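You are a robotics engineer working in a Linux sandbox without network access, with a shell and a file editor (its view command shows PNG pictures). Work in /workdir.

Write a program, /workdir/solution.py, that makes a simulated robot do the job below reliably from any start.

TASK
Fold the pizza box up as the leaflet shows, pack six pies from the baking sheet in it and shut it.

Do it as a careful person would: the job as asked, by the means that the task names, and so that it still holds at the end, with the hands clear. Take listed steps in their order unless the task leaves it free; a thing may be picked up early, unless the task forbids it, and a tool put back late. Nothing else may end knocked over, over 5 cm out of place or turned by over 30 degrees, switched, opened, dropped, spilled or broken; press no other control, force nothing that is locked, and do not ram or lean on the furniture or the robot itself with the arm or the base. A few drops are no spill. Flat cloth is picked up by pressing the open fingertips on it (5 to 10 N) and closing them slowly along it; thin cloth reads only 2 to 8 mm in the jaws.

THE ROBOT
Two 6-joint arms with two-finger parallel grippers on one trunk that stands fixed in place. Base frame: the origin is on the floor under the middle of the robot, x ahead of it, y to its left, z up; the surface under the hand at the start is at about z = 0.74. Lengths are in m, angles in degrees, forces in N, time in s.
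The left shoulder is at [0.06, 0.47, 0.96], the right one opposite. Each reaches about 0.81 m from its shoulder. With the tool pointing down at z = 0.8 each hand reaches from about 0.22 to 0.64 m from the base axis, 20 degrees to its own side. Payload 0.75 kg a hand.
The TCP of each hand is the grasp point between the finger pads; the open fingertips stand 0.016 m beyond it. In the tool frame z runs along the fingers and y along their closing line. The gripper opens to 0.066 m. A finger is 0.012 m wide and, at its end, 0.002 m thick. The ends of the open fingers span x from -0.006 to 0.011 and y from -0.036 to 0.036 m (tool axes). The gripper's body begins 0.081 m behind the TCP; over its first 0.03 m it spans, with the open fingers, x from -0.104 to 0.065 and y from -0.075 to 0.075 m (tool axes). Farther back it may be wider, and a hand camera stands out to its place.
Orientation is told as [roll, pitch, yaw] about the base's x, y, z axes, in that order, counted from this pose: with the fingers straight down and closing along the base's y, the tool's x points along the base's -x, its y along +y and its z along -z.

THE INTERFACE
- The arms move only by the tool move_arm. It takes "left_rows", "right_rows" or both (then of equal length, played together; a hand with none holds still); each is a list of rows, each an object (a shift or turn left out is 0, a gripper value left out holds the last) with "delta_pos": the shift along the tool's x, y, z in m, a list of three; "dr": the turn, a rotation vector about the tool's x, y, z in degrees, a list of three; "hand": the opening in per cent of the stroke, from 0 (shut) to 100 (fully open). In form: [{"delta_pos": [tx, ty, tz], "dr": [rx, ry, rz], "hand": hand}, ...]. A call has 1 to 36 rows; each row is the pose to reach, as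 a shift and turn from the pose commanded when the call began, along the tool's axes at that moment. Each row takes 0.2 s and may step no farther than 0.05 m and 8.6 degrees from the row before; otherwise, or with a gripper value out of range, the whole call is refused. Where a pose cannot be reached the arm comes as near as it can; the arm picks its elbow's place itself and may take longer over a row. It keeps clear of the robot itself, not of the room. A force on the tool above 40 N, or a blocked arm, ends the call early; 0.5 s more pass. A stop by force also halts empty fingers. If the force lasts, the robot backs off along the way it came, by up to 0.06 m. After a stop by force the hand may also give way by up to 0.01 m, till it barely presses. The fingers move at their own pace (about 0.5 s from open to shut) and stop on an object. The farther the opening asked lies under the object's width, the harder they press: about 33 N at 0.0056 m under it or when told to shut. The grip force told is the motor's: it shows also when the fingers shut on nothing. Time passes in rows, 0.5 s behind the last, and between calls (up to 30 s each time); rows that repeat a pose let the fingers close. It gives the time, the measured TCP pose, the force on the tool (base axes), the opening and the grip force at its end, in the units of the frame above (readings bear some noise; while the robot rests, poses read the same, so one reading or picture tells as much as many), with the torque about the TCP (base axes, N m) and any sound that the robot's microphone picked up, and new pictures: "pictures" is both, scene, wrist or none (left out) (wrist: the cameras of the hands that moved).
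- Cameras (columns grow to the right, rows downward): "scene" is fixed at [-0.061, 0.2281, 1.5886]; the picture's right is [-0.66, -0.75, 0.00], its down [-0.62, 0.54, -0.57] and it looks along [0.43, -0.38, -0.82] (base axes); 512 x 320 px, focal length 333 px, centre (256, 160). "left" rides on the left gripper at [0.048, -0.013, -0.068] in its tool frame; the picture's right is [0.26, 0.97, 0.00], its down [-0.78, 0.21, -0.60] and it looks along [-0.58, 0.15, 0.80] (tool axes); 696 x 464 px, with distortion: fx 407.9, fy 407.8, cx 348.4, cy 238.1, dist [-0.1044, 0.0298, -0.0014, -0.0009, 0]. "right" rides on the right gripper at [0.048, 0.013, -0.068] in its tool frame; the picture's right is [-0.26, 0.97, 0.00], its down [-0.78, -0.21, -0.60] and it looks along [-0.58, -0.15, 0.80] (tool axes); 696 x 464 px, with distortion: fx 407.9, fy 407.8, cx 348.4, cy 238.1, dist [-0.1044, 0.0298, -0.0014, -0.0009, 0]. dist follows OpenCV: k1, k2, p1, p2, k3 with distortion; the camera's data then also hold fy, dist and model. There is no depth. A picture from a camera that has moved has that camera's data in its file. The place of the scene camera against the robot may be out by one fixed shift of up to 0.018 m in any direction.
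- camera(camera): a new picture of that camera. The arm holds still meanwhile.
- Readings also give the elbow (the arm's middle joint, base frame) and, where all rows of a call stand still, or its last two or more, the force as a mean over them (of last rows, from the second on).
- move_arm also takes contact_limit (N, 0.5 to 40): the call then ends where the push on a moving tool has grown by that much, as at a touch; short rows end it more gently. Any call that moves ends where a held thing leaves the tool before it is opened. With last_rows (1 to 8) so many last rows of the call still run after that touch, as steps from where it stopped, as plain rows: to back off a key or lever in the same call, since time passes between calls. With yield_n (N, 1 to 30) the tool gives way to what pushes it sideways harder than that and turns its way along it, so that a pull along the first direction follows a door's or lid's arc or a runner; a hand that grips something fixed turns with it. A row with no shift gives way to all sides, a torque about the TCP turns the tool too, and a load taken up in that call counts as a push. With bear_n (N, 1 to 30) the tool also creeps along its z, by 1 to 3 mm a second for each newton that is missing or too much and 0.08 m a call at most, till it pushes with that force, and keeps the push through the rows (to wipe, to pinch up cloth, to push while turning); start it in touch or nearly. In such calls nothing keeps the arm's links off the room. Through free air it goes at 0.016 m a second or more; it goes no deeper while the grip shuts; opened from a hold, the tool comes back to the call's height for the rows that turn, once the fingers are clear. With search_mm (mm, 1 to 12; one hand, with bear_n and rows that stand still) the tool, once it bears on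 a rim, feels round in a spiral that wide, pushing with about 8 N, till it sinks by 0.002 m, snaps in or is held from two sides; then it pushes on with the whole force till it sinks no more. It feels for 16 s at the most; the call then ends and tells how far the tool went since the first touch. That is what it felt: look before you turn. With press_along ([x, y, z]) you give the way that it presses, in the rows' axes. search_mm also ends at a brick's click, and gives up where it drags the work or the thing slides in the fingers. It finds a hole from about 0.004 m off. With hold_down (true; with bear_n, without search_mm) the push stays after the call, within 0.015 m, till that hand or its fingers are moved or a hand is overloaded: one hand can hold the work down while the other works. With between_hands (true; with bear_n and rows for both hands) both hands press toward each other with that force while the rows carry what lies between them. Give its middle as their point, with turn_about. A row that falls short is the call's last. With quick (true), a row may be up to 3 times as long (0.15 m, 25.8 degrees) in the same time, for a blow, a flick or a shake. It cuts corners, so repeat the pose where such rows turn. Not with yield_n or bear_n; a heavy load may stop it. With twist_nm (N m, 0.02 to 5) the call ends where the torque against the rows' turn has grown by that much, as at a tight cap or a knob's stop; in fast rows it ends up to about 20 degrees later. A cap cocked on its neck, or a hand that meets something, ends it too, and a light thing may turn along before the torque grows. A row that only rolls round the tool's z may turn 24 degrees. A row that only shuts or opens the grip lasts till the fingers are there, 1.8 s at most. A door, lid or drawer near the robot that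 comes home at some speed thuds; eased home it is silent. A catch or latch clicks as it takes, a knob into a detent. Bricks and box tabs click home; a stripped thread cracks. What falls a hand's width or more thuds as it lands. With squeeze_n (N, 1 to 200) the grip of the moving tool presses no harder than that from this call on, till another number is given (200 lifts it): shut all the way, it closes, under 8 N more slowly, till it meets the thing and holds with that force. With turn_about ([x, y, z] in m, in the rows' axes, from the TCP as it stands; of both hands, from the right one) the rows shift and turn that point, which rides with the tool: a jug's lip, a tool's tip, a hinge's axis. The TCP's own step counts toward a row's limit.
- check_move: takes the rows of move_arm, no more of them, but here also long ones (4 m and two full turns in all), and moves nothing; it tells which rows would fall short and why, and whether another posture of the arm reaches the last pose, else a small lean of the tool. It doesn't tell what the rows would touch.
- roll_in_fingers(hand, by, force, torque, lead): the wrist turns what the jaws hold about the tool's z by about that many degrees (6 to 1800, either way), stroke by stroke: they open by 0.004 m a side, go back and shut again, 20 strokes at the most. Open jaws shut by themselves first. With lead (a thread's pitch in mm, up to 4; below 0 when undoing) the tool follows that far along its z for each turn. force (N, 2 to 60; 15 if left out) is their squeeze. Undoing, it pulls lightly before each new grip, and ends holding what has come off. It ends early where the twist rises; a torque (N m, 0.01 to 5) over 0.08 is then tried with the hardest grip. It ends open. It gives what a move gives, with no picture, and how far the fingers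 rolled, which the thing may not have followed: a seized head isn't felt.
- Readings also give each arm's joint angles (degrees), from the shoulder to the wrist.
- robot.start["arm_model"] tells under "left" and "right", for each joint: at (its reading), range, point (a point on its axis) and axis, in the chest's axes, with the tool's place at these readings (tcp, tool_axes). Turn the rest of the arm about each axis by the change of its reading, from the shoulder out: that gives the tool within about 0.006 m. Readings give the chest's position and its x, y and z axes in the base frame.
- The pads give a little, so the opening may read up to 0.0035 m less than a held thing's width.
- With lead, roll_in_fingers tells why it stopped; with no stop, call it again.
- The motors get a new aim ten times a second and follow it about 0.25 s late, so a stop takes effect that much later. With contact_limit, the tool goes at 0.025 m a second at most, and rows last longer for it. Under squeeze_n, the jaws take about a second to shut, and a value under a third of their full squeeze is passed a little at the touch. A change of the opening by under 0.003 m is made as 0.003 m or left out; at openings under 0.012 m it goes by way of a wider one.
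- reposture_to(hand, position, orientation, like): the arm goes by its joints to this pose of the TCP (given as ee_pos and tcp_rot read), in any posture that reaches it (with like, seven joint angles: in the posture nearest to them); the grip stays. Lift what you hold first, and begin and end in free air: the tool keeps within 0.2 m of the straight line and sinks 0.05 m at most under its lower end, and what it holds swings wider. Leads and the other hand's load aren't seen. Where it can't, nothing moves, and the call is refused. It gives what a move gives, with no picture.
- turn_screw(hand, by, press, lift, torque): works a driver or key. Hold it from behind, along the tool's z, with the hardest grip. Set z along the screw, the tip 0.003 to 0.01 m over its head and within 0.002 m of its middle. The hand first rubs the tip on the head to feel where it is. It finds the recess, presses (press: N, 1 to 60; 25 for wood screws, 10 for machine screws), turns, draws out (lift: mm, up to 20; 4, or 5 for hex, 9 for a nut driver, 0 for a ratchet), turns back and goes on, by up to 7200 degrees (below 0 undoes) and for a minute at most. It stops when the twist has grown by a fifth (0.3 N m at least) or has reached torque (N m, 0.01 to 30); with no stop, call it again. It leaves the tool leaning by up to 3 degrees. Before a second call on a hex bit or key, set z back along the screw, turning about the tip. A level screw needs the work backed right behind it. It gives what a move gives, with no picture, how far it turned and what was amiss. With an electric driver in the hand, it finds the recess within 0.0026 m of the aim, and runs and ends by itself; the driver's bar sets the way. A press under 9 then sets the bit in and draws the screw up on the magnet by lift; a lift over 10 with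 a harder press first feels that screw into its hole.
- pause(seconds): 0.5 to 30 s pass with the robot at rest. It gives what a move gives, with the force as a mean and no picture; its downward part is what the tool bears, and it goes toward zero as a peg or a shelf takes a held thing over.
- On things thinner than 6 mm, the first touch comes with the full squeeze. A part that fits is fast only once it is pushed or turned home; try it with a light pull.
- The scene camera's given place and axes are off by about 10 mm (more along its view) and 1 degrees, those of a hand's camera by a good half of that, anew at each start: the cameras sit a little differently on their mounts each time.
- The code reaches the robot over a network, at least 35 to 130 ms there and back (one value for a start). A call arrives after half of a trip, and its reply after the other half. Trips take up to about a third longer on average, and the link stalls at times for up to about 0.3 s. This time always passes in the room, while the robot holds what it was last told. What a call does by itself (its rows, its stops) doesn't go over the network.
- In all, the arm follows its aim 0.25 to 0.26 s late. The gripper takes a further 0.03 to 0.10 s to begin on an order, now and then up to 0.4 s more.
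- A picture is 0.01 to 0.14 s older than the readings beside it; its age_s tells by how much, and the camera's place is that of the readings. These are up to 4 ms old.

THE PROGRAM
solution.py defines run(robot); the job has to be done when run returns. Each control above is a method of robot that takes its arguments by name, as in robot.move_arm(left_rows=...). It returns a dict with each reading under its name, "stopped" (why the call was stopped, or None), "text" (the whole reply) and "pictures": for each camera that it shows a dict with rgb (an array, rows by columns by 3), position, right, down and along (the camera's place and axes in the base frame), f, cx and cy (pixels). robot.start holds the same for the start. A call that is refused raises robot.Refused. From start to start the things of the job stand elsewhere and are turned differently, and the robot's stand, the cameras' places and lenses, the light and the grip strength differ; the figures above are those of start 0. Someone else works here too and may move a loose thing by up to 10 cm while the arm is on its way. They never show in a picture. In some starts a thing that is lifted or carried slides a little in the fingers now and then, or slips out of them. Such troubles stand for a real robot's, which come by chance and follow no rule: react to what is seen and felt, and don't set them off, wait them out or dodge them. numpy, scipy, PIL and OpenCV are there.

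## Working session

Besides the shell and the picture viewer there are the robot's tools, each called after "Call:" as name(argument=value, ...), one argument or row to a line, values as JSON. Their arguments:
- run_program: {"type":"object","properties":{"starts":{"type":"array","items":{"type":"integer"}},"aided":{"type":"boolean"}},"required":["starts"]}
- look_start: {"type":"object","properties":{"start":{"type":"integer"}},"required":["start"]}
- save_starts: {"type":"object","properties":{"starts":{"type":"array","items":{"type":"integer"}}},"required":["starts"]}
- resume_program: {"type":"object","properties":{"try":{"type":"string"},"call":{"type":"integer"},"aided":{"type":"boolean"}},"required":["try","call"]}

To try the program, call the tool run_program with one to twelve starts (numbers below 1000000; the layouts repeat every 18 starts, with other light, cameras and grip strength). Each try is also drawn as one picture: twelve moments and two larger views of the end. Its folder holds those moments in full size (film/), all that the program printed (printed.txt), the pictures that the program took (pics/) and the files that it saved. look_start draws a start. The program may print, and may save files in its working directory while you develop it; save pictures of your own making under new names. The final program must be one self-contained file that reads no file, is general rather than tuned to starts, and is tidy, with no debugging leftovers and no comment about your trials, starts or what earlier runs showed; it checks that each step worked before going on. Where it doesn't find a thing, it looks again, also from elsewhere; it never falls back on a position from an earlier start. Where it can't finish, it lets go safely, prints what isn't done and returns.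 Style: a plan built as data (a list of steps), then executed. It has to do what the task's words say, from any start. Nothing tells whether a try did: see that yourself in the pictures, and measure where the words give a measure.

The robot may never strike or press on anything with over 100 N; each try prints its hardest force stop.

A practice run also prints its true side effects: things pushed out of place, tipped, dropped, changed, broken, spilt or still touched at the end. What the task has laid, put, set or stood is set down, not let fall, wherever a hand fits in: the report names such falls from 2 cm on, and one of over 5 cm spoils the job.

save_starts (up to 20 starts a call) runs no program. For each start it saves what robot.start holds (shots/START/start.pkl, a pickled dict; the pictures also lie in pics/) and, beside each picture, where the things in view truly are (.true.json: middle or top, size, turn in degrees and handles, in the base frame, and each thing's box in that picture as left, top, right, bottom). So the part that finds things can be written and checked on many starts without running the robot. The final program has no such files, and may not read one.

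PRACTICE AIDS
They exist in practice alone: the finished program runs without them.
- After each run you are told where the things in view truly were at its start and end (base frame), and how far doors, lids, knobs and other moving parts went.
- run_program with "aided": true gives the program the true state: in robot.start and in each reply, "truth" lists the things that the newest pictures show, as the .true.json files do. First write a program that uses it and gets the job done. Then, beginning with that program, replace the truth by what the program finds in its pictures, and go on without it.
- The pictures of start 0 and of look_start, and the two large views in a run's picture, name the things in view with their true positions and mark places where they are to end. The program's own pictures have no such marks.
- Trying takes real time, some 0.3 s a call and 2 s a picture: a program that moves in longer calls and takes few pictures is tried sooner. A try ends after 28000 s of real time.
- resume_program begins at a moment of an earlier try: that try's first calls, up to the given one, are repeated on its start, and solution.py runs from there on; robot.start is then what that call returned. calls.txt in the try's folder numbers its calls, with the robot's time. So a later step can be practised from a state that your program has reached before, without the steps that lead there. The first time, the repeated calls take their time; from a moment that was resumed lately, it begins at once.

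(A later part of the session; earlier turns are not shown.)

```bash
cd /workdir && cat src/a_arm.py src/b_box.py
```

```text
"""Fold a pizza box as its leaflet shows, pack six pies in it and shut it."""
import cv2
import numpy as np
from scipy.ndimage import gaussian_filter1d, map_coordinates, minimum_filter1d
from scipy.optimize import least_squares
from scipy.spatial.transform import Rotation as Rot

# ------------------------------------------------------------------ geometry
# Lengths are in mm, angles in degrees, forces in N; poses are 4 x 4 matrices.

X, Y, Z = np.eye(3)
inv, norm = np.linalg.inv, np.linalg.norm


def rot(axis, degrees):
    t = np.radians(degrees)
    k = np.array([[0, -axis[2], axis[1]], [axis[2], 0, -axis[0]], [-axis[1], axis[0], 0]])
    return np.eye(3) + np.sin(t) * k + (1 - np.cos(t)) * k @ k


def pose(rotation=None, place=(0, 0, 0)):
    T = np.eye(4)
    T[:3, 3] = place
    if rotation is not None:
        T[:3, :3] = rotation
    return T


def shift(x=0., y=0., z=0.):
    return pose(place=(x, y, z))


def turn(axis, degrees):
    return pose(rot(axis, degrees))


def rotvec(rotation):
    return Rot.from_matrix(rotation[:3, :3]).as_rotvec(degrees=True)


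def twist(v):
    return pose(Rot.from_rotvec(v[:3], degrees=True).as_matrix(), v[3:])


def carry(T, points):
    return np.asarray(points, float) @ T[:3, :3].T + T[:3, 3]


def between(A, B, t):
    turned = Rot.from_rotvec(t * rotvec(A[:3, :3].T @ B[:3, :3]), degrees=True).as_matrix()
    return pose(A[:3, :3] @ turned, A[:3, 3] + t * (B[:3, 3] - A[:3, 3]))


def apart(A, B):
    return norm(A[:3, 3] - B[:3, 3]), norm(rotvec(A[:3, :3].T @ B[:3, :3]))


def yaw_of(T):
    return np.degrees(np.arctan2(T[1, 0], T[0, 0]))


def wrap(degrees):
    return (degrees + 180) % 360 - 180


def unit(v):
    return v / np.maximum(norm(v, axis=-1, keepdims=True), 1e-9)


class Trouble(Exception):
    """A step did not come out as it should."""


# ------------------------------------------------------------------ the arms

DOWN = pose(np.diag([-1., 1, -1]))      # fingers down, closing along y, camera looking along +x
TIP = shift(3.5, 0, 16)                 # the point between the fingertips, in the tool frame
STROKE = 66.
JOINTS = [0, 1, 3, 4, 5, 6]
STIFFNESS = np.array([2.5, 4.6, 3.8, .9, 1.4, .2])      # N m per degree


def hand_at(x, y, z, yaw=0., pitch=0., roll=0.):
    return shift(x, y, z) @ turn(Z, yaw) @ turn(Y, pitch) @ turn(X, roll) @ DOWN


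class Arm:
    """One arm. Poses are those of the point between its fingertips."""

    def __init__(self, robot, side):
        self.robot, self.side = robot, side
        model, chest = robot.start['arm_model'][side], np.array([0, 0, 960.])
        self.axes = unit(np.array(model['axis'], float)[JOINTS])
        self.points = np.array(model['point'])[JOINTS] * 1000 + chest
        self.at = np.array(model['at'])[JOINTS]
        self.range = np.array(model['range'])[JOINTS]
        tool = Rot.from_matrix(np.array(model['tool_axes']).T).as_matrix()
        self.tip = pose(tool, np.array(model['tcp']) * 1000 + chest) @ TIP
        self.offsets = np.zeros(6)      # true joint angles less their readings
        self.read(robot.start)
        shot = robot.start['pictures'][side]
        lens = Rot.from_matrix(np.c_[shot['right'], shot['down'], shot['along']]).as_matrix()
        self.mount = inv(self.pose) @ pose(lens, np.array(shot['position']) * 1000)     # camera on the hand
        self.white = np.ones(3)         # how this camera sees grey
        self.command, self.aim = self.q.copy(), self.q.copy()
        self.sense, self.bias = np.zeros(6), np.zeros(6)
        self.band = np.array([.16, .7, .4, .12, .25, .14])      # dead band of each joint
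        self.doubt = np.array([np.diag([.09, (.3 * b) ** 2]) for b in self.band])

    def forward(self, q, jacobian=False):
        R, t, points, axes = np.eye(3), np.zeros(3), [], []
        for axis, point, angle in zip(self.axes, self.points, q - self.at):
            points.append(R @ point + t)
            axes.append(R @ axis)
            r = rot(axis, angle)
            t, R = t + R @ (point - r @ point), R @ r
        T = pose(R, t) @ self.tip
        if not jacobian:
            return T
        return T, np.r_[np.cross(axes, T[:3, 3] - np.array(points)).T / 1000, np.array(axes).T]

    def inverse(self, T, q):
        for _ in range(40):
            U, J = self.forward(q, True)
            error = np.r_[(T[:3, 3] - U[:3, 3]) / 1000, np.radians(rotvec(T[:3, :3] @ U[:3, :3].T))]
            if abs(error).max() < 1e-5:
                break
            step = np.degrees(np.linalg.solve(J.T @ J + 1e-5 * np.eye(6), J.T @ error))
            q = q + step * min(1, 20 / abs(step).max())
        return q

    def posture(self, T):
        """The elbow-up joint angles for a pose, or None where it is out of reach."""
        mirror = 1 if self.side == 'right' else -1
        waist = np.degrees(np.arctan2(*(T[:2, 3] - self.points[0, :2])[::-1]))
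        q = self.inverse(T, np.array([mirror * waist, 20, 90, 0, 70, mirror * wrap(waist - yaw_of(T @ DOWN))]))
        read = q - self.offsets
        free = (read > self.range[:, 0] + 3).all() and (read < self.range[:, 1] - 3).all() and q[2] > 24
        return q if free and apart(self.forward(q), T)[0] < .5 else None

    def read(self, reply):
        side = self.side
        tool = Rot.from_euler('xyz', reply[side + '_tcp_rot'], degrees=True).as_matrix() @ DOWN[:3, :3]
        T = pose(tool, np.array(reply[side + '_ee_pos']) * 1000) @ TIP
        self.q = self.inverse(T, np.array(reply[side + '_joint angles'])[JOINTS])
        self.width, self.grip = reply[side + '_gripper_width'] * 1000, reply[side + '_grip_force']
        self.force, self.reply = np.array(reply[side + '_force']), reply

    @property
    def pose(self):
        return self.forward(self.q + self.offsets)

    @property
    def goal(self):
        return self.forward(self.aim + self.offsets)

    def send(self, commands, widths, **options):
        """Play joint commands as rows. False if the robot stopped on the way."""
        for first in range(0, len(commands), 36):
            back, rows = TIP @ inv(self.forward(self.command)), []
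            for q, width in zip(commands[first:first + 36], widths[first:first + 36]):
                D = back @ self.forward(q) @ inv(TIP)
                rows.append({'delta_pos': (D[:3, 3] / 1000).tolist(), 'dr': rotvec(D).tolist()})
                if width is not None:
                    rows[-1]['hand'] = float(np.clip(100 * width / STROKE, 0, 100))
            self.read(self.robot.move_arm(**{self.side + '_rows': rows}, **options))
            self.command = q
            if self.reply['stopped']:
                self.command, self.aim = self.q.copy(), self.q.copy()
                return False
        return True

    def follow(self, stops, step=25., angle=6., **options):
        """Go through stops (pose, opening, force that the fingertips exert), allowing for give and friction."""
        A, commands, widths = self.goal, [], []
        for T, width, force in stops:
            far, turned = apart(A, T)
            count = int(max(far / step, turned / angle)) + 1
            for i in range(count):
                q = self.inverse(between(A, T, (i + 1) / count), self.aim + self.offsets) - self.offsets
                self.sense = np.clip(self.sense + (q - self.aim) / .06, -1, 1)
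                self.aim = q
                give = 0 if force is None else self.forward(q, True)[1][:len(force)].T @ force / STIFFNESS
                command = q + self.bias + self.band * self.sense + give
                before = commands[-1] if commands else self.command
                far, turned = apart(self.forward(before) @ inv(TIP), self.forward(command) @ inv(TIP))
                parts = int(max(far / 45, turned / 8)) + 1
                commands += [before + (command - before) * (k + 1) / parts for k in range(parts)]
                widths += [width] * parts
            A = T
        return self.send(commands, widths, **options)

    def travel(self, poses, width=None, **options):
        """Go through poses in free air, and learn the joints' lag from where the arm comes to rest."""
        self.aim, start = self.q.copy(), self.q.copy()
        if not self.follow([(T, width, None) for T in poses], **options):
            return False
        for j in range(6):
            far = min(abs(self.aim[j] - start[j]), 20)
            self.doubt[j] += np.diag([.0009 + .0006 * far, .0002 * far * self.band[j]])
            if abs(self.sense[j]) == 1:
                h = np.array([1, self.sense[j]])
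                gain = self.doubt[j] @ h / (h @ self.doubt[j] @ h + (.06 + .005 * far) ** 2)
                change = gain * np.clip(self.aim[j] - self.q[j], -1.5, 1.5)
                self.bias[j] += change[0]
                self.band[j] = max(self.band[j] + change[1], .05)
                self.doubt[j] -= np.outer(gain, h @ self.doubt[j])
        return True

    def settle(self, T, width=None, within=2., **options):
        for _ in range(5):
            if not self.travel([T], width, **options):
                return False
            far, turned = apart(self.pose, T)
            if far < within and turned < within * .4:
                break
        return True

    def swing(self, T):
        """Go by the joints to a pose in free air; this also makes the commanded pose known exactly."""
        q = self.posture(T)
        if q is None:
            raise Trouble('a pose is out of reach')
        q = q - self.offsets
        T = self.forward(q) @ inv(TIP)
        angles = Rot.from_matrix((T @ DOWN)[:3, :3]).as_euler('xyz', degrees=True)
        self.read(self.robot.reposture_to(hand=self.side, position=(T[:3, 3] / 1000).tolist(),
                                          orientation=angles.tolist(), like=np.insert(q, 2, 0).tolist()))
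        self.command, self.aim, self.sense = q, self.q.copy(), np.zeros(6)

    def nudge(self, steps, **options):
        """Play steps (motion in the room, opening) from wherever the arm is told to be, also in contact."""
        tool, rows = self.pose @ inv(TIP), []
        for motion, width in steps:
            D = inv(tool) @ motion @ tool
            rows.append({'delta_pos': (D[:3, 3] / 1000).tolist(), 'dr': rotvec(D).tolist()})
            if width is not None:
                rows[-1]['hand'] = float(np.clip(100 * width / STROKE, 0, 100))
        self.read(self.robot.move_arm(**{self.side + '_rows': rows}, **options))
        return not self.reply['stopped']

    def bear(self, force, steps, **options):
        """The same while the hand keeps pressing down."""
        return self.nudge(steps, bear_n=force, hold_down=True, press_along=(-self.pose[2, :3]).tolist(), **options)

    def rise(self, height, width=None, **options):
        count = int(height / 22) + 1
        self.nudge([(shift(z=height * (i + 1) / count), width) for i in range(count)], **options)

    def finger(self, sign):
        """Where the tip of one finger is."""
        return carry(self.pose, [0, sign * self.width / 2, 0])

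    def shoot(self, width=STROKE):
        self.nudge([(shift(), width)], pictures='wrist', squeeze_n=200)
        return self.reply['pictures'][self.side]


# ------------------------------------------------------------------ the box
# Box frame: on the table under the middle of the base, x to the far side, y to the front.

def mirrored(half):
    return half + [(-x, y) for x, y in half[::-1]]


def box_panels():
    """name: (parent, way outward, distance of the crease, outline in the flat blank)"""
    panels = {
        'base': (None, Y, 0, mirrored([(101.6, 106.6), (101.6, -106.6)])),
        'front': ('base', Y, 106.6, mirrored([(102, 157.7), (102, 106.6)])),
        'top': ('front', Y, 157.7, mirrored([(98, 164.6), (98, 157.7)])),
        'lip': ('top', Y, 164.6, mirrored([(95, 212), (98, 164.6)])),
        'back': ('base', -Y, 106.6, mirrored([(102, -106.6), (102, -157.3)])),
        'lid': ('back', -Y, 157.3, mirrored([(97, -157.3), (97, -360.2)])),
        'flap': ('lid', -Y, 360.2, mirrored([(92, -360.2), (81, -402.5)]))}
    side = [(101.6, 103.3), (152.5, 103.3), (152.5, -103.3), (101.6, -103.3)]
    ear = [(104.5, 161), (141.5, 161), (150.8, 141), (150.8, 103.3), (104.5, 103.3)]
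    wing = [(97, -164), (115, -174), (129, -190), (140.5, -211), (140.5, -337.5), (97, -352.5)]
    for name, s in (('far', 1), ('near', -1)):
        panels[name + ' side'] = ('base', s * X, 101.6, np.array(side) * [s, 1])
        panels[name + ' front ear'] = (name + ' side', Y, 103.3, np.array(ear) * [s, 1])
        panels[name + ' back ear'] = (name + ' side', -Y, 103.3, np.array(ear) * [s, -1])
        panels[name + ' wing'] = ('lid', s * X, 97, np.array(wing) * [s, 1])
    return panels


class Panel:
    """A stiff piece of the card, with points along its cut edges and along its crease."""

    def __init__(self, parent, out, at, outline):
        self.parent, self.out, self.at, self.axis = parent, out, at, np.cross(out, Z)
        corners = np.c_[outline, np.zeros(len(outline))]
        self.corners, self.length = corners, (corners @ out).max() - at
        ends = np.roll(corners, -1, 0)
        self.normals = unit(np.cross(ends - corners, Z))
        self.normals *= np.sign(((corners - corners.mean(0)) * self.normals).sum(1))[:, None]
        crease = (corners @ self.axis)[abs(corners @ out - at) < .1] if parent else [0]
        self.middle = out * at + self.axis * np.mean(crease)
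        spots = np.arange(min(crease) + 8, max(crease) - 7, 11)[:, None] * self.axis + out * at
        self.marks = spots + 1.5 * Z if self.length > 10 else []
        rim = [(a + (b - a) * t, n) for a, b, n in zip(corners, ends, self.normals)
               for t in np.linspace(0, 1, int(norm(b - a) / 7) + 1)[1:-1]]
        self.rim, self.outward = np.array(rim).transpose(1, 0, 2)

    def holds(self, points, margin=0.):
        return ((points @ self.normals.T - (self.corners * self.normals).sum(1)) < margin).all(-1)


PANELS = {name: Panel(*data) for name, data in box_panels().items()}
PANELS['base'].marks = np.array([(s * x, 99.8, .5) for s in (1, -1) for x in range(43, 70, 6)])     # the slots
PANELS['lip'].marks = []
RIM, BACKED, MARK = range(3)        # a cut edge against the room, one against card, a dark line on the card
PLACE = ['x', 'y', 'z', 'roll', 'pitch', 'yaw']
for _name, _panel in PANELS.items():
    _joined = np.any([other.holds(_panel.rim + .5 * _panel.outward) for other in PANELS.values()], 0)
    _panel.rim, _panel.outward = _panel.rim[~_joined], _panel.outward[~_joined]


def flat_box(x, y, yaw, z=740.):
    return dict(dict.fromkeys(PLACE + list(PANELS)[1:], 0.), x=x, y=y, z=z, yaw=yaw)


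def box_pose(box):
    return pose(rot(Z, box['yaw']) @ rot(Y, box['pitch']) @ rot(X, box['roll']), (box['x'], box['y'], box['z']))


def frames(box):
    """For each panel the map from the flat blank (z from the card's middle) to the room."""
    result = {'base': box_pose(box) @ shift(z=1.5)}
    for name, panel in PANELS.items():
        if panel.parent:
            R, point = rot(panel.axis, box[name]), panel.out * panel.at
            result[name] = result[panel.parent] @ pose(R, point - R @ point)
    return result


# ------------------------------------------------------------------ seeing

def sample(image, pixels, order=1, outside=0.):
    return map_coordinates(image, [pixels[..., 1], pixels[..., 0]], order=order, cval=outside)


def finger_corners(width, height):
    """Corners of the two fingers, so far above their tips, in the hand's frame."""
    xs, ys = (-5 - .338 * height, 4.9 + .208 * height), (.09 * height, 1.9 + .426 * height)
    return np.array([[(x, s * (width / 2 + y), -height) for x in xs for y in ys] for s in (1, -1)])


def clipped(polygon, near=25.):
    """What lies in front of the camera of a polygon in its frame."""
    if polygon[:, 2].min() > near:
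        return polygon
    result = []
    for a, b in zip(polygon, np.roll(polygon, -1, 0)):
        if a[2] > near:
            result.append(a)
        if (a[2] > near) != (b[2] > near):
            result.append(a + (b - a) * (near - a[2]) / (b[2] - a[2]))
    return np.array(result)


class View:
    """A hand camera's picture without distortion, sorted into card, pie, background and hidden."""

    def __init__(self, arm, shot):
        self.arm, self.q, self.width = arm, arm.q.copy(), arm.width
        self.K = np.array([[shot['f'], 0, shot['cx']], [0, shot.get('fy', shot['f']), shot['cy']], [0, 0, 1.]])
        rgb = cv2.undistort(shot['rgb'], self.K, np.array(shot.get('dist', np.zeros(5)), float))
        self.rgb = rgb.astype(np.float32)
        self.grey = self.rgb.mean(2)
        soft = cv2.GaussianBlur(self.rgb, (0, 0), 1.)
        bright = soft.max(2)
        grain = cv2.blur(abs(self.grey - cv2.GaussianBlur(self.grey, (0, 0), 3)), (15, 15))
        table = ((grain > .03 * (cv2.blur(self.grey, (15, 15)) + 30)) & (bright > 60)
                 & (soft[..., 0] - soft[..., 2] < .2 * (soft[..., 0] + soft[..., 2] + 20)))
        if table.mean() > .08:
            arm.white = np.median(soft[table], 0) / np.median(soft[table], 0).mean()
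        R, G, B = np.moveaxis(soft / arm.white, 2, 0).astype(np.float32)
        self.brown = np.minimum(G - B, .75 * (R - B))
        tint = self.brown / (G + B + 20)
        self.pie = cv2.morphologyEx(((tint > .36) & (R > G)).astype(np.uint8), cv2.MORPH_OPEN, np.ones((5, 5)))
        self.card = (tint > .085) & (R > G) & (bright > 35)
        level = np.median(bright[self.card]) if self.card.sum() > 100 else 150
        dark = ((bright < .42 * level) & (tint < .085)).astype(np.uint8)
        hidden = cv2.morphologyEx(dark, cv2.MORPH_OPEN, np.ones((15, 15))) | self.pie
        for finger in np.concatenate([finger_corners(self.width, h) for h in (0, 55)], 1):
            outline = cv2.convexHull(self.pixels(carry(inv(arm.mount), finger)).astype(np.int32))
            cv2.fillConvexPoly(hidden, outline, 1)
        self.hidden = cv2.dilate(hidden, np.ones((9, 9)))
        votes = np.where(self.hidden, 0, np.where(self.card, 1., -1.)).astype(np.float32)
        self.votes = cv2.resize(votes, None, fx=.25, fy=.25, interpolation=cv2.INTER_AREA)
        self.locate()

    def locate(self):
        self.pose = self.arm.forward(self.q + self.arm.offsets) @ self.arm.mount
        self.back = inv(self.pose)

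    def pixels(self, points):
        return (points / np.maximum(points[..., 2:], 1)) @ self.K[:2].T

    def project(self, points):
        return self.pixels(carry(self.back, points))

    def onto(self, pixels, height):
        """Where the rays through pixels meet the level plane at that height."""
        rays = np.c_[pixels, np.ones(len(pixels))] @ (self.pose[:3, :3] @ inv(self.K)).T
        return self.pose[:3, 3] + rays * (height - self.pose[2, 3]) / np.minimum(rays[:, 2:], -1e-3)

    def overlap(self, box):
        """How well the box's silhouette covers the card in the picture: 1 at best."""
        mask = np.zeros(self.votes.shape, np.uint8)
        for name, F in frames(box).items():
            polygon = clipped(carry(self.back @ F, PANELS[name].corners))
            if len(polygon):
                cv2.fillConvexPoly(mask, np.round(self.pixels(polygon) * 4 - 6).astype(np.int32), 1, shift=4)
        return self.votes[mask > 0].sum() / (self.votes.clip(0).sum() + 1)

    def edges(self, box):
        """The box's lines in view: their panels, points in the blank, pixels, normals and kinds."""
        F, eye, parts = frames(box), self.pose[:3, 3], []
        for name, panel in PANELS.items():
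            spot = carry(inv(F[name]), eye)
            face = np.sign(spot[2]) * np.where(((spot - panel.rim) * panel.outward).sum(1, keepdims=True) > 0, -1.5, 1.5)
            parts.append((name, panel.rim + face * Z, panel.outward, panel.outward * 3 + 2 * face * Z, RIM))
            if spot[2] > 0 and len(panel.marks) and (name == 'base' or abs(box[name]) < 8):
                across = np.tile(panel.out, (len(panel.marks), 1))
                parts.append((name, panel.marks, across, across, MARK))
        names, kinds = (np.concatenate([[part[k]] * len(part[1]) for part in parts]) for k in (0, 4))
        flat = np.vstack([part[1] for part in parts])
        points = np.vstack([carry(F[part[0]], part[1]) for part in parts])
        ways = np.vstack([np.cross(part[2], Z) @ F[part[0]][:3, :3].T for part in parts])
        across = unit(np.cross(ways, points - eye))
        across *= np.sign((np.vstack([part[3] @ F[part[0]][:3, :3].T for part in parts]) * across).sum(1))[:, None]
        seen = carry(self.back, points)[:, 2] > 40
        for name, panel in PANELS.items():
            start, end = carry(inv(F[name]), eye), carry(inv(F[name]), points + 2.5 * across)
            t = start[2] / np.where(start[2] == end[:, 2], 1e-9, start[2] - end[:, 2])
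            hit = (t > 0) & panel.holds(start + (end - start) * t[:, None], 1.) & (names != name)
            seen &= ~(hit & (t < 1))
            kinds[hit & (kinds == RIM)] = BACKED
        pixels = self.project(points)
        normals = unit(self.project(points + ways) - pixels)[:, ::-1] * [1, -1]
        normals *= np.sign(((self.project(points + across) - pixels) * normals).sum(1, keepdims=True))
        seen &= sample(self.hidden, pixels, 0, 1) == 0
        return names[seen], flat[seen], pixels[seen], normals[seen], kinds[seen]

    def matches(self, box, reach):
        """Pair the box's lines with lines in the picture within so many pixels of them."""
        names, flat, pixels, normals, kinds = self.edges(box)
        steps = np.arange(-reach - 4, reach + 4.1, .5)
        spots = (pixels[:, None, None] + steps[:, None, None] * normals[:, None, None]
                 + np.arange(-3, 4, 2)[:, None] * (normals[:, ::-1] * [1, -1])[:, None, None])
        free = sample(self.hidden, spots[:, :, 1], 0, 1) == 0
        brown, grey = sample(self.brown, spots).mean(2), np.log(sample(self.grey, spots).mean(2) + 10)
        fall = -gaussian_filter1d(brown, 2.5, axis=1, order=1) / (brown.max(1, keepdims=True, initial=0) + 8)
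        ridge = gaussian_filter1d(grey, 4, axis=1, order=2)
        signal = np.select([kinds[:, None] == RIM, kinds[:, None] == MARK], [fall / .03, ridge / .0012])
        signal = np.where(minimum_filter1d(free, 13, axis=1), signal, 0)
        rows, best = np.arange(len(pixels)), signal[:, 7:-7].argmax(1) + 7
        before, peak, after = (signal[rows, best + k] for k in (-1, 0, 1))
        sought = (kinds != BACKED) & free[:, len(steps) // 2 - 8:len(steps) // 2 + 9].all(1)
        found = sought & (peak > 1) & (peak >= before) & (peak >= after) & (np.minimum(before, after) > 0)
        off = steps[best] + .25 * (before - after) / np.minimum(before + after - 2 * peak, -1e-9)
        return names[found], flat[found], (pixels + off[:, None] * normals)[found], normals[found], sought.sum()


def climb(views, box, spread, fine=.06):
    """Shift and bend the box, within about spread, till its silhouette covers the card best."""
    def score(b):
        return sum(view.overlap(b) for view in views) - 2e-4 * sum(((b[k] - box[k]) / s) ** 2 for k, s in spread.items())
    best, top, step = box, score(box), 1.
    while step > fine:
        before = top
        for key, size in spread.items():
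            for sign in (1, -1):
                trial = dict(best, **{key: best[key] + sign * step * size})
                value = score(trial)
                if value > top:
                    best, top = trial, value
                    break
        step *= 1 if top > before + 1e-4 else .5
    return best


def fit(views, box, prior, spread, reaches=(12, 6, 3, 3)):
    """Lay the box's edges on those in the pictures. Gives the box, the share that fits and the covariance."""
    keys, sizes = list(spread), np.array(list(spread.values()))
    middle = np.array([prior[k] for k in keys])
    for reach in reaches:
        pairs = [view.matches(box, reach) for view in views]

        def misses(values):
            F, result = frames(dict(box, **dict(zip(keys, values)))), []
            for view, (names, flat, pixels, normals, _) in zip(views, pairs):
                points = flat.copy()
                for name in set(names):
                    points[names == name] = carry(F[name], flat[names == name])
                result.append(((view.project(points) - pixels) * normals).sum(1))
            return np.concatenate(result)

        def residuals(values):
            scale = max(reach / 4, .8)
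            far = misses(values) / scale
            return np.r_[np.sign(far) * np.sqrt(np.log1p(far ** 2)) * .7, (values - middle) / sizes]

        result = least_squares(residuals, [box[k] for k in keys], x_scale=sizes, max_nfev=12)
        box = dict(box, **dict(zip(keys, result.x)))
    share = (abs(misses(result.x)) < 1.8).sum() / (sum(pair[4] for pair in pairs) + 5)
    return box, share, inv(result.jac.T @ result.jac)


def search(view, box, xs, ys, yaws):
    """The places on a grid where the box covers the card best."""
    trials = [dict(box, x=x, y=y, yaw=yaw) for x in xs for y in ys for yaw in yaws]
    return sorted(trials, key=view.overlap)[:-4:-1]
```

```bash
cd /workdir && cat src/c_cal.py src/d_job.py src/z_dev.py exp/e1.py
```

```text
# ------------------------------------------------------------------ calibration

PARK = {'left': hand_at(300, 330, 980), 'right': hand_at(300, -620, 980)}
SURVEY = {'right': [(320, -330, 1050, 90, 30, -20), (280, -545, 970, 100, -10, -30), (360, -585, 950, 105, -10, -20),
                    (370, -150, 1020, -20, 30, 5), (340, -130, 1010, -20, -10, -20), (300, -130, 975, -85, 15, 25),
                    (315, -130, 940, -90, -5, 20)],
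          'left': [(345, 20, 1000, -125, 20, 25), (335, 150, 905, -95, -10, 25), (275, -45, 960, -95, 5, 30),
                   (395, 140, 935, -75, 0, -35), (340, 85, 905, -50, -30, -35), (355, 50, 1060, 0, 30, -35)]}
LOOSE = dict(x=25, y=25, z=12, roll=2.5, pitch=2.5, yaw=4)


def finger_lines(width):
    """Points on the edges that outline the fingers for their camera, and a second point along each edge."""
    points = [(start + (end - start) * t, start + (end - start) * (t + .01))
              for low, high in zip(finger_corners(width, 0), finger_corners(width, 26))
              for start, end, ts in ((low[0], high[0], np.linspace(.08, 1, 10)), (low[3], high[3], np.linspace(.08, .7, 8)),
                                     (low[0], low[2], np.linspace(.2, 1, 6)))
              for t in ts]
    return np.array(points).transpose(1, 0, 2)


def finger_misses(view, mount, pixels, normals):
    return ((view.pixels(carry(inv(mount), finger_lines(view.width)[0])) - pixels) * normals).sum(1)


def find_fingers(views):
    """Set the camera's mount by the fingers' outline, and give that outline: pixels and normals."""
    view, arm = views[0], views[0].arm
    grey = np.mean([v.grey for v in views], 0)
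    points, ahead = finger_lines(view.width)
    inside = np.repeat([[-3.5, s * (view.width / 2 + 3), -12] for s in (1, -1)], len(points) // 2, 0)

    def outline(mount):
        pixels, further, inner = (view.pixels(carry(inv(mount), p)) for p in (points, ahead, inside))
        normals = unit(further - pixels)[:, ::-1] * [1, -1]
        return pixels, normals * np.sign(((pixels - inner) * normals).sum(1))[:, None]

    grid = np.stack(np.meshgrid(np.arange(-16., 17), np.arange(-16., 17), np.arange(-21, 22, 1.5)), -1).reshape(-1, 3)
    pixels, normals = view.pixels(carry(inv(arm.mount), points) - grid[:, None]), outline(arm.mount)[1]
    soft = np.log(cv2.GaussianBlur(grey, (0, 0), 2) + 20)
    contrast = np.minimum(sample(soft, pixels + 4 * normals, 0) - sample(soft, pixels - 4 * normals, 0), .6)
    given, change = arm.mount, np.r_[0, 0, 0, grid[contrast.mean(1).argmax()]]
    for reach in (12, 6, 3):
        pixels, normals = outline(given @ twist(change))
        steps = np.arange(-reach - 3, reach + 3.1, .25)
        profile = sample(cv2.GaussianBlur(grey, (0, 0), .7), pixels[:, None] + steps[:, None] * normals[:, None]) + 30
        rise = gaussian_filter1d(profile, 4, axis=1, order=1) / gaussian_filter1d(profile, 16, axis=1) ** .5
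        pixels = pixels + steps[12 + rise[:, 12:-12].argmax(1), None] * normals
        change = least_squares(lambda c: np.r_[finger_misses(view, given @ twist(c), pixels, normals),
                                               c / [1, 1, 1, 15, 15, 15]], change, loss='soft_l1').x
    arm.mount = given @ twist(change)
    return pixels, normals


def calibrate(series):
    """Find the joints' offsets and the cameras' mounts from pictures of the flat blank. Gives the blank, or None."""
    arms, sights = [views[0].arm for views in series], []
    outlines = [find_fingers(views) for views in series]
    box = flat_box(380, -280, 0)
    grid = np.arange(-160, 161, 32), np.arange(-224, 225, 32), np.arange(-40, 41, 8)
    for view in sum(series, []):
        view.locate()
        starts = search(view, box, box['x'] + grid[0], box['y'] + grid[1], box['yaw'] + grid[2])
        rough = max((climb([view], start, LOOSE) for start in starts), key=view.overlap)
        seen, share, doubt = fit([view], rough, rough, LOOSE)
        if share > .55:
            lever = np.eye(6)
            lever[:3, 3:] = np.cross(np.eye(3), box_pose(seen)[:3, 3] - carry(view.pose, 250 * Z)).T * np.radians(1)
            doubt = doubt + lever @ np.diag([1.2] * 3 + [.25] * 3) ** 2 @ lever.T
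            sights.append((view, box_pose(seen), inv(np.linalg.cholesky(doubt))))
            box = flat_box(seen['x'], seen['y'], seen['yaw'])
            grid = np.arange(-48, 49, 24), np.arange(-48, 49, 24), np.arange(-8, 9, 8)

    def unpack(values):
        return ({arm: (values[12 * i:12 * i + 6], arm.mount @ twist(values[12 * i + 6:12 * i + 12]))
                 for i, arm in enumerate(arms)}, flat_box(*values[-4:]))

    def misses(values):
        settings, blank = unpack(values)
        for view, seen, weight in sights:
            offsets, mount = settings[view.arm]
            due = view.pose @ inv(view.arm.forward(view.q + offsets) @ mount) @ box_pose(blank)
            yield weight @ np.r_[due[:3, 3] - seen[:3, 3], rotvec(due @ inv(seen))]

    def residuals(values):
        settings = unpack(values)[0]
        fingers = [finger_misses(views[0], settings[views[0].arm][1], *outline) / 2
                   for views, outline in zip(series, outlines)]
        prior = values[:-4] / np.tile([3] * 6 + [.6] * 3 + [3] * 3, len(arms))
        return np.concatenate([*misses(values), *fingers, prior, [(values[-1] - 740) / 8]])

    values = least_squares(residuals, np.r_[np.zeros(12 * len(arms)), box['x'], box['y'], box['yaw'], 740],
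                           loss='soft_l1', f_scale=1.5).x
    good = [sight[0].arm for sight, miss in zip(sights, misses(values)) if norm(miss) < 6]
    print('calibration', np.array([norm(miss) for miss in misses(values)]), values)     # DEV
    if any(good.count(views[0].arm) < len(views) - 2 for views in series):
        return None
    settings, box = unpack(values)
    for arm in arms:
        arm.offsets, arm.mount = settings[arm]
    return box


# ------------------------------------------------------------------ the job

STILL = (shift(), None)
ON_TABLE = dict(z=1.5, roll=.3, pitch=.3)
CREASES = {     # where a flap is pinched along its crease, and the way the camera looks meanwhile
    'far side': (0, Y), 'near side': (0, Y), 'top': (0, X), 'flap': (0, X), 'far wing': (0, -Y), 'near wing': (0, -Y)}


def about(point, axis, degrees):
    return shift(*point) @ turn(axis, degrees) @ shift(*-point)


def ramp(count):
    return np.arange(1, count + 1) / count


class Job:
    def __init__(self, robot):
        self.robot, self.left, self.right = robot, Arm(robot, 'left'), Arm(robot, 'right')
        self.box = self.table = None

    # -------------------------------------------------------------- looking

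    def survey(self):
        """Find the blank, and with it how the arms and their cameras truly stand."""
        self.left.swing(PARK['left'])
        for _ in range(3):
            series = []
            for arm in (self.right, self.left):
                series.append([])
                for place in SURVEY[arm.side]:
                    arm.swing(hand_at(*place))
                    series[-1].append(View(arm, arm.shoot()))
                arm.swing(PARK[arm.side])
            self.box = calibrate(series)
            if self.box:
                self.table = self.box['z']
                return
        raise Trouble('the blank was not found')

    def match(self, views, start, hinges):
        spread = dict(x=12, y=12, yaw=4, **hinges)
        rough = climb(views, dict(start, z=self.table, roll=0, pitch=0), spread)
        box, share, _ = fit(views, rough, rough, dict(spread, **ON_TABLE))
        return share + 2 * np.mean([view.overlap(box) for view in views]), share, box

    def look(self, arm, T, hinges={}, guesses=({},)):
        """Bring the box's place and the angles of those hinges up to date with a picture from T."""
        arm.swing(T)
        view = View(arm, arm.shoot())
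        _, share, box = max((self.match([view], dict(self.box, **guess), hinges) for guess in guesses),
                            key=lambda result: result[0])
        report(self, view, box, share, hinges)     # DEV
        self.box = box

    def crease(self, name, along=0.):
        """A frame on the table under a crease of a panel lying flat: x points out over the flap."""
        panel = PANELS[name]
        F = frames(self.box)[panel.parent]
        out = F[:3, :3] @ panel.out
        return shift(*carry(F, panel.middle + along * panel.axis - 1.5 * Z)) @ turn(Z, np.degrees(np.arctan2(out[1], out[0])))

    def edge(self, name):
        """How far out and how high the end of a flap stands from its crease."""
        last = 'lip' if name == 'top' else name
        end = carry(frames(self.box)[last], PANELS[last].middle + PANELS[last].out * PANELS[last].length)
        return carry(inv(self.crease(name)), end)[[0, 2]] - [0, 1.5]

    def slope(self, name):
        return np.degrees(np.arctan2(*self.edge(name)[::-1]))

    # -------------------------------------------------------------- folding with one hand

    def over(self, name, height, lean=0.):
        """The right hand open above a flap, one fingertip just inside the crease; and which finger that is."""
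        along, way = CREASES[name]
        C = self.crease(name, along)
        sign = np.sign(C[:3, 1] @ box_pose(self.box)[:3, :3] @ way)
        return C @ shift(-6, 0, height) @ turn(Y, -lean) @ shift(STROKE / 2) @ turn(Z, 90 * sign) @ DOWN, sign

    def inspect(self, name, angles):
        self.look(self.right, self.over(name, 125)[0], {name: 10}, [{name: angle} for angle in angles])

    def straddle(self, name, force):
        """Press the card down with one fingertip at the crease; the other stands beyond the flap."""
        arm = self.right
        arm.travel([self.over(name, 62, -3)[0], self.over(name, 22, -3)[0]], STROKE)
        arm.settle(self.over(name, 9, -3.5)[0], STROKE, step=8, angle=5)
        home = unit((arm.points[0] - arm.pose[:3, 3]) * [1, 1, 0])
        arm.bear(force, [(shift(*4 * home), None)] * 8)
        show(self, name, 'bear')     # DEV

    def pry(self, name, roll=42.):
        """Pinch the flap by its edge and roll the hand over the fingertip that holds the card down."""
        arm, C, sign = self.right, self.crease(name), self.over(name, 0)[1]
        self.straddle(name, 24)
        inward = -C[:3, 0]
        closing = arm.width - self.edge(name)[0] - 5
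        arm.bear(24, [(shift(*inward * (closing / 2 + 1)), 22)] * 6, squeeze_n=21)
        show(self, name, 'close')     # DEV
        steps = [(shift(*inward * min(10, 35 * t)) @ about(arm.finger(sign), C[:3, 1], -roll * t), None) for t in ramp(14)]
        arm.bear(24, steps + steps[-1:] * 12)
        show(self, name, 'roll')     # DEV
        away = unit(arm.finger(-sign) - arm.finger(sign))
        arm.bear(8, [(shift(*away * 6), arm.width + 12)] * 3, squeeze_n=200)
        show(self, name, 'open')     # DEV
        arm.rise(80)

    def stand(self, name):
        """Shut the jaws on a slanting flap so that it stands up between them, and lean it over to set its crease."""
        arm, C, sign = self.right, self.crease(name), self.over(name, 0)[1]
        self.straddle(name, 24)
        width = arm.width
        steps = [(shift(*-C[:3, 0] * width * t / 2), width * (1 - t)) for t in ramp(14)]
        arm.bear(18, steps + steps[-1:] * 4, squeeze_n=200)
        show(self, name, 'shut')     # DEV
        if arm.width < 8:
            tips = arm.pose[:3, 3]
            arm.bear(12, [(about(tips, C[:3, 1], -46 * t), None) for t in ramp(12)])
            show(self, name, 'lean')     # DEV
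            arm.read(self.robot.pause(seconds=15))
            show(self, name, 'held')     # DEV
            arm.bear(6, [(about(tips, C[:3, 1], 52 * t), None) for t in ramp(10)])
        arm.bear(4, [(shift(), arm.width + 14)] * 3)
        show(self, name, 'open')     # DEV
        arm.rise(90)

    def raise_flap(self, name, goal):
        """Bend a flap up from flat till it keeps that angle."""
        self.inspect(name, [self.box[name]])
        for _ in range(9):
            slope = self.slope(name)
            if slope >= goal:
                return
            if slope < 26:
                self.pry(name)
                self.inspect(name, [slope, slope + 15, slope + 30])
            else:
                self.stand(name)
                self.inspect(name, [slope, 55, 80])
        raise Trouble(f'the {name} does not stay up')

    def gripping(self, name, point, lift=0.):
        """The right hand coming down on a standing panel, its fingertips at a point of it."""
        F = frames(self.box)[name]
        across = F[:3, 2]
        down = unit(across * across[2] - Z)
        T = pose(np.c_[np.cross(across, down), across, down], carry(F, point) - lift * down)
        return T if T[1, 0] < 0 else T @ turn(Z, 180)

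    def move_box(self, x, y):
        """Take the box by its far side and set it square at that place."""
        arm = self.right
        for _ in range(3):
            if np.hypot(self.box['x'] - x, self.box['y'] - y) < 10 and abs(self.box['yaw']) < 3:
                return
            spot = (128, -40, 0)
            arm.travel([self.gripping('far side', spot, 60), self.gripping('far side', spot)], 44)
            arm.nudge([(shift(), 0)] * 4, squeeze_n=200)
            goal = dict(self.box, x=x, y=y, yaw=0)
            motion = box_pose(goal) @ inv(box_pose(self.box))
            arm.travel([motion @ arm.pose], step=15, angle=3)
            self.box = goal
            arm.nudge([(shift(), 30)] * 3)
            arm.rise(70)
            self.inspect('far side', [self.box['far side']])
        raise Trouble('the box does not move to its place')

    def fold_ear(self, name):
        """Take an ear by its faces, press the box down through it and turn it in, well past its angle."""
        arm, panel = self.right, PANELS[name]
        spot = np.sign(panel.middle[0]) * 131 * X + panel.out * (panel.at + 38)
        sense = np.sign(panel.middle[0] * panel.out[1])     # the way it turns, seen from above

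        def hand(lift):
            T = self.gripping(name, spot, lift)
            return T if wrap(yaw_of(T @ DOWN) + sense * (70 - self.box[name])) ** 2 < 90 ** 2 else T @ turn(Z, 180)

        self.look(arm, hand(100))
        for _ in range(3):
            arm.travel([hand(40)], 40)
            arm.settle(hand(0), 40, within=3)
            arm.nudge([(shift(), 0)] * 4, squeeze_n=200)
            arm.bear(12, [STILL] * 5)
            show(self, name, 'grip')     # DEV
            F = frames(self.box)[panel.parent]
            hinge, axis = carry(F, panel.middle), F[:3, :3] @ panel.axis
            arm.bear(12, [(about(hinge, axis, (145 - self.box[name]) * t), None) for t in ramp(24)])
            show(self, name, 'turn')     # DEV
            arm.read(self.robot.pause(seconds=12))
            arm.bear(8, [(about(hinge, axis, -62 * t), None) for t in ramp(10)])
            arm.bear(3, [(shift(), 24)] * 3)
            show(self, name, 'open')     # DEV
            arm.rise(80)
            self.box[name] = 82
            self.look(arm, hand(110), {name: 10, panel.parent: 5})
            return


# ---- development only
import pickle, time
np.set_printoptions(suppress=True,linewidth=200,precision=1)
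NAMES={'left side':'far side','right side':'near side','left front ear':'far front ear','right front ear':'near front ear','left back ear':'far back ear','right back ear':'near back ear','front wall':'front','wall top':'top','inner wall':'lip','back wall':'back','lid':'lid','lid flap':'flap','left lid wing':'far wing','right lid wing':'near wing'}
def truth(r):
    o={}
    for t in r.get('truth',[]):
        if t['name']=='pizza box': o.update(x=t['centre'][0]*1000,y=t['centre'][1]*1000,z=t['centre'][2]*1000-1.5,yaw=t['yaw']%360-180,tilt=t['tilt'])
        elif 'now' in t: o[NAMES[t['name'][10:]]]=t['now']
    return o
SHOTS=[]
_shoot=Arm.shoot
def _logged(s,*a):
    shot=_shoot(s,*a)
    pickle.dump(dict(reply=s.reply,side=s.side,offsets=s.offsets,mount=s.mount,white=s.white,box=dict(JOB[0].box) if JOB and JOB[0].box else None),open('shot%03d.pkl'%len(SHOTS),'wb'));SHOTS.append(0)
    return shot
Arm.shoot=_logged
JOB=[];VERBOSE=0
def report(job,view,box,share,hinges):
    t=truth(view.arm.reply)
    d=np.array([box[k]-t[k] for k in('x','y','z','yaw')]) if 'x' in t else ''
    print(f" look{len(SHOTS)-1} sh{share:.2f} ov{view.overlap(box):.2f} at {box['x']:.0f},{box['y']:.0f},{box['yaw']:.0f} err{d}",*[f"{k}={box[k]:.0f}/{t.get(k)}" for k in hinges])
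def show(job,name,tag,A=None):
    A=A or job.right;t=truth(A.reply);b=dict(job.box,**{k:t[k] for k in('x','y') if k in t})
    keep=job.box;job.box=b;C=job.crease(name);job.box=keep
    T=inv(C)@A.pose;a,o=sorted((carry(inv(C),A.finger(s)) for s in(1,-1)),key=lambda p:p[0])
    print(f"   {tag} in {a[0]:.0f},{a[2]:.0f} out {o[0]:.0f},{o[2]:.0f} l{np.degrees(np.arctan2(T[0,2],-T[2,2])):.0f} F{A.force[0]:.0f},{A.force[1]:.0f},{A.force[2]:.0f} w{A.width:.0f} g{A.grip:.0f} d{b['x']-keep['x']:.0f},{b['y']-keep['y']:.0f},{t.get('yaw',0)-keep['yaw']:.0f} t{t.get('tilt')} a{t.get(name)} {(A.reply['stopped'] or '')[:40]}")
class Counted:
    def __init__(s,robot,n): s.robot,s.n,s.start,s.Refused=robot,n,robot.start,robot.Refused
    def __getattr__(s,k):
        def f(**a):
            s.n+=1;r=getattr(s.robot,k)(**a)
            known=('t:','left_','right_','chest','stops so far','left joints allow','right joints allow')
            notes=[l for l in r['text'].split('\n') if l and not l.startswith(known)]
            with open('log.pkl','ab') as o: pickle.dump(dict(n=s.n,call=k,args=a,notes=notes,reply={k:v for k,v in r.items() if k not in('pictures',)},cmd={A.side:A.command for A in (JOB[0].left,JOB[0].right)} if JOB else None),o)
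            if notes and VERBOSE: print('   #',s.n,' | '.join(notes)[:VERBOSE])
            return r
        return f
def play(robot,plan,state=None):
    d=pickle.load(open(state,'rb')) if state else {'n':0}
    if state:
        robot.start.setdefault('arm_model',d['start']['arm_model']);robot.start['pictures']=d['start']['pictures']
    R=Counted(robot,d['n']);job=Job(R);JOB.append(job)
    if state:
        job.__dict__.update(d['job'])
        for A in (job.left,job.right): A.__dict__.update(d[A.side])
    for step,*args in plan:
        print('==',step if isinstance(step,str) else step.__name__,*args,'@',R.n)
        (getattr(job,step) if isinstance(step,str) else lambda *a:step(job,*a))(*args)
        pickle.dump(dict(n=R.n,start=d.get('start',robot.start),job={k:v for k,v in job.__dict__.items() if k not in('robot','left','right')},
            **{A.side:{k:v for k,v in A.__dict__.items() if k!='robot'} for A in(job.left,job.right)}),open(f'state{R.n}.pkl','wb'))
    print('== end @',R.n)
def run(robot):
    play(robot,[('survey',),('raise_flap','far side',70),('move_box',382,-290),('raise_flap','near side',70),('raise_flap','top',18),('fold_ear','far front ear'),('fold_ear','near back ear')])
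```

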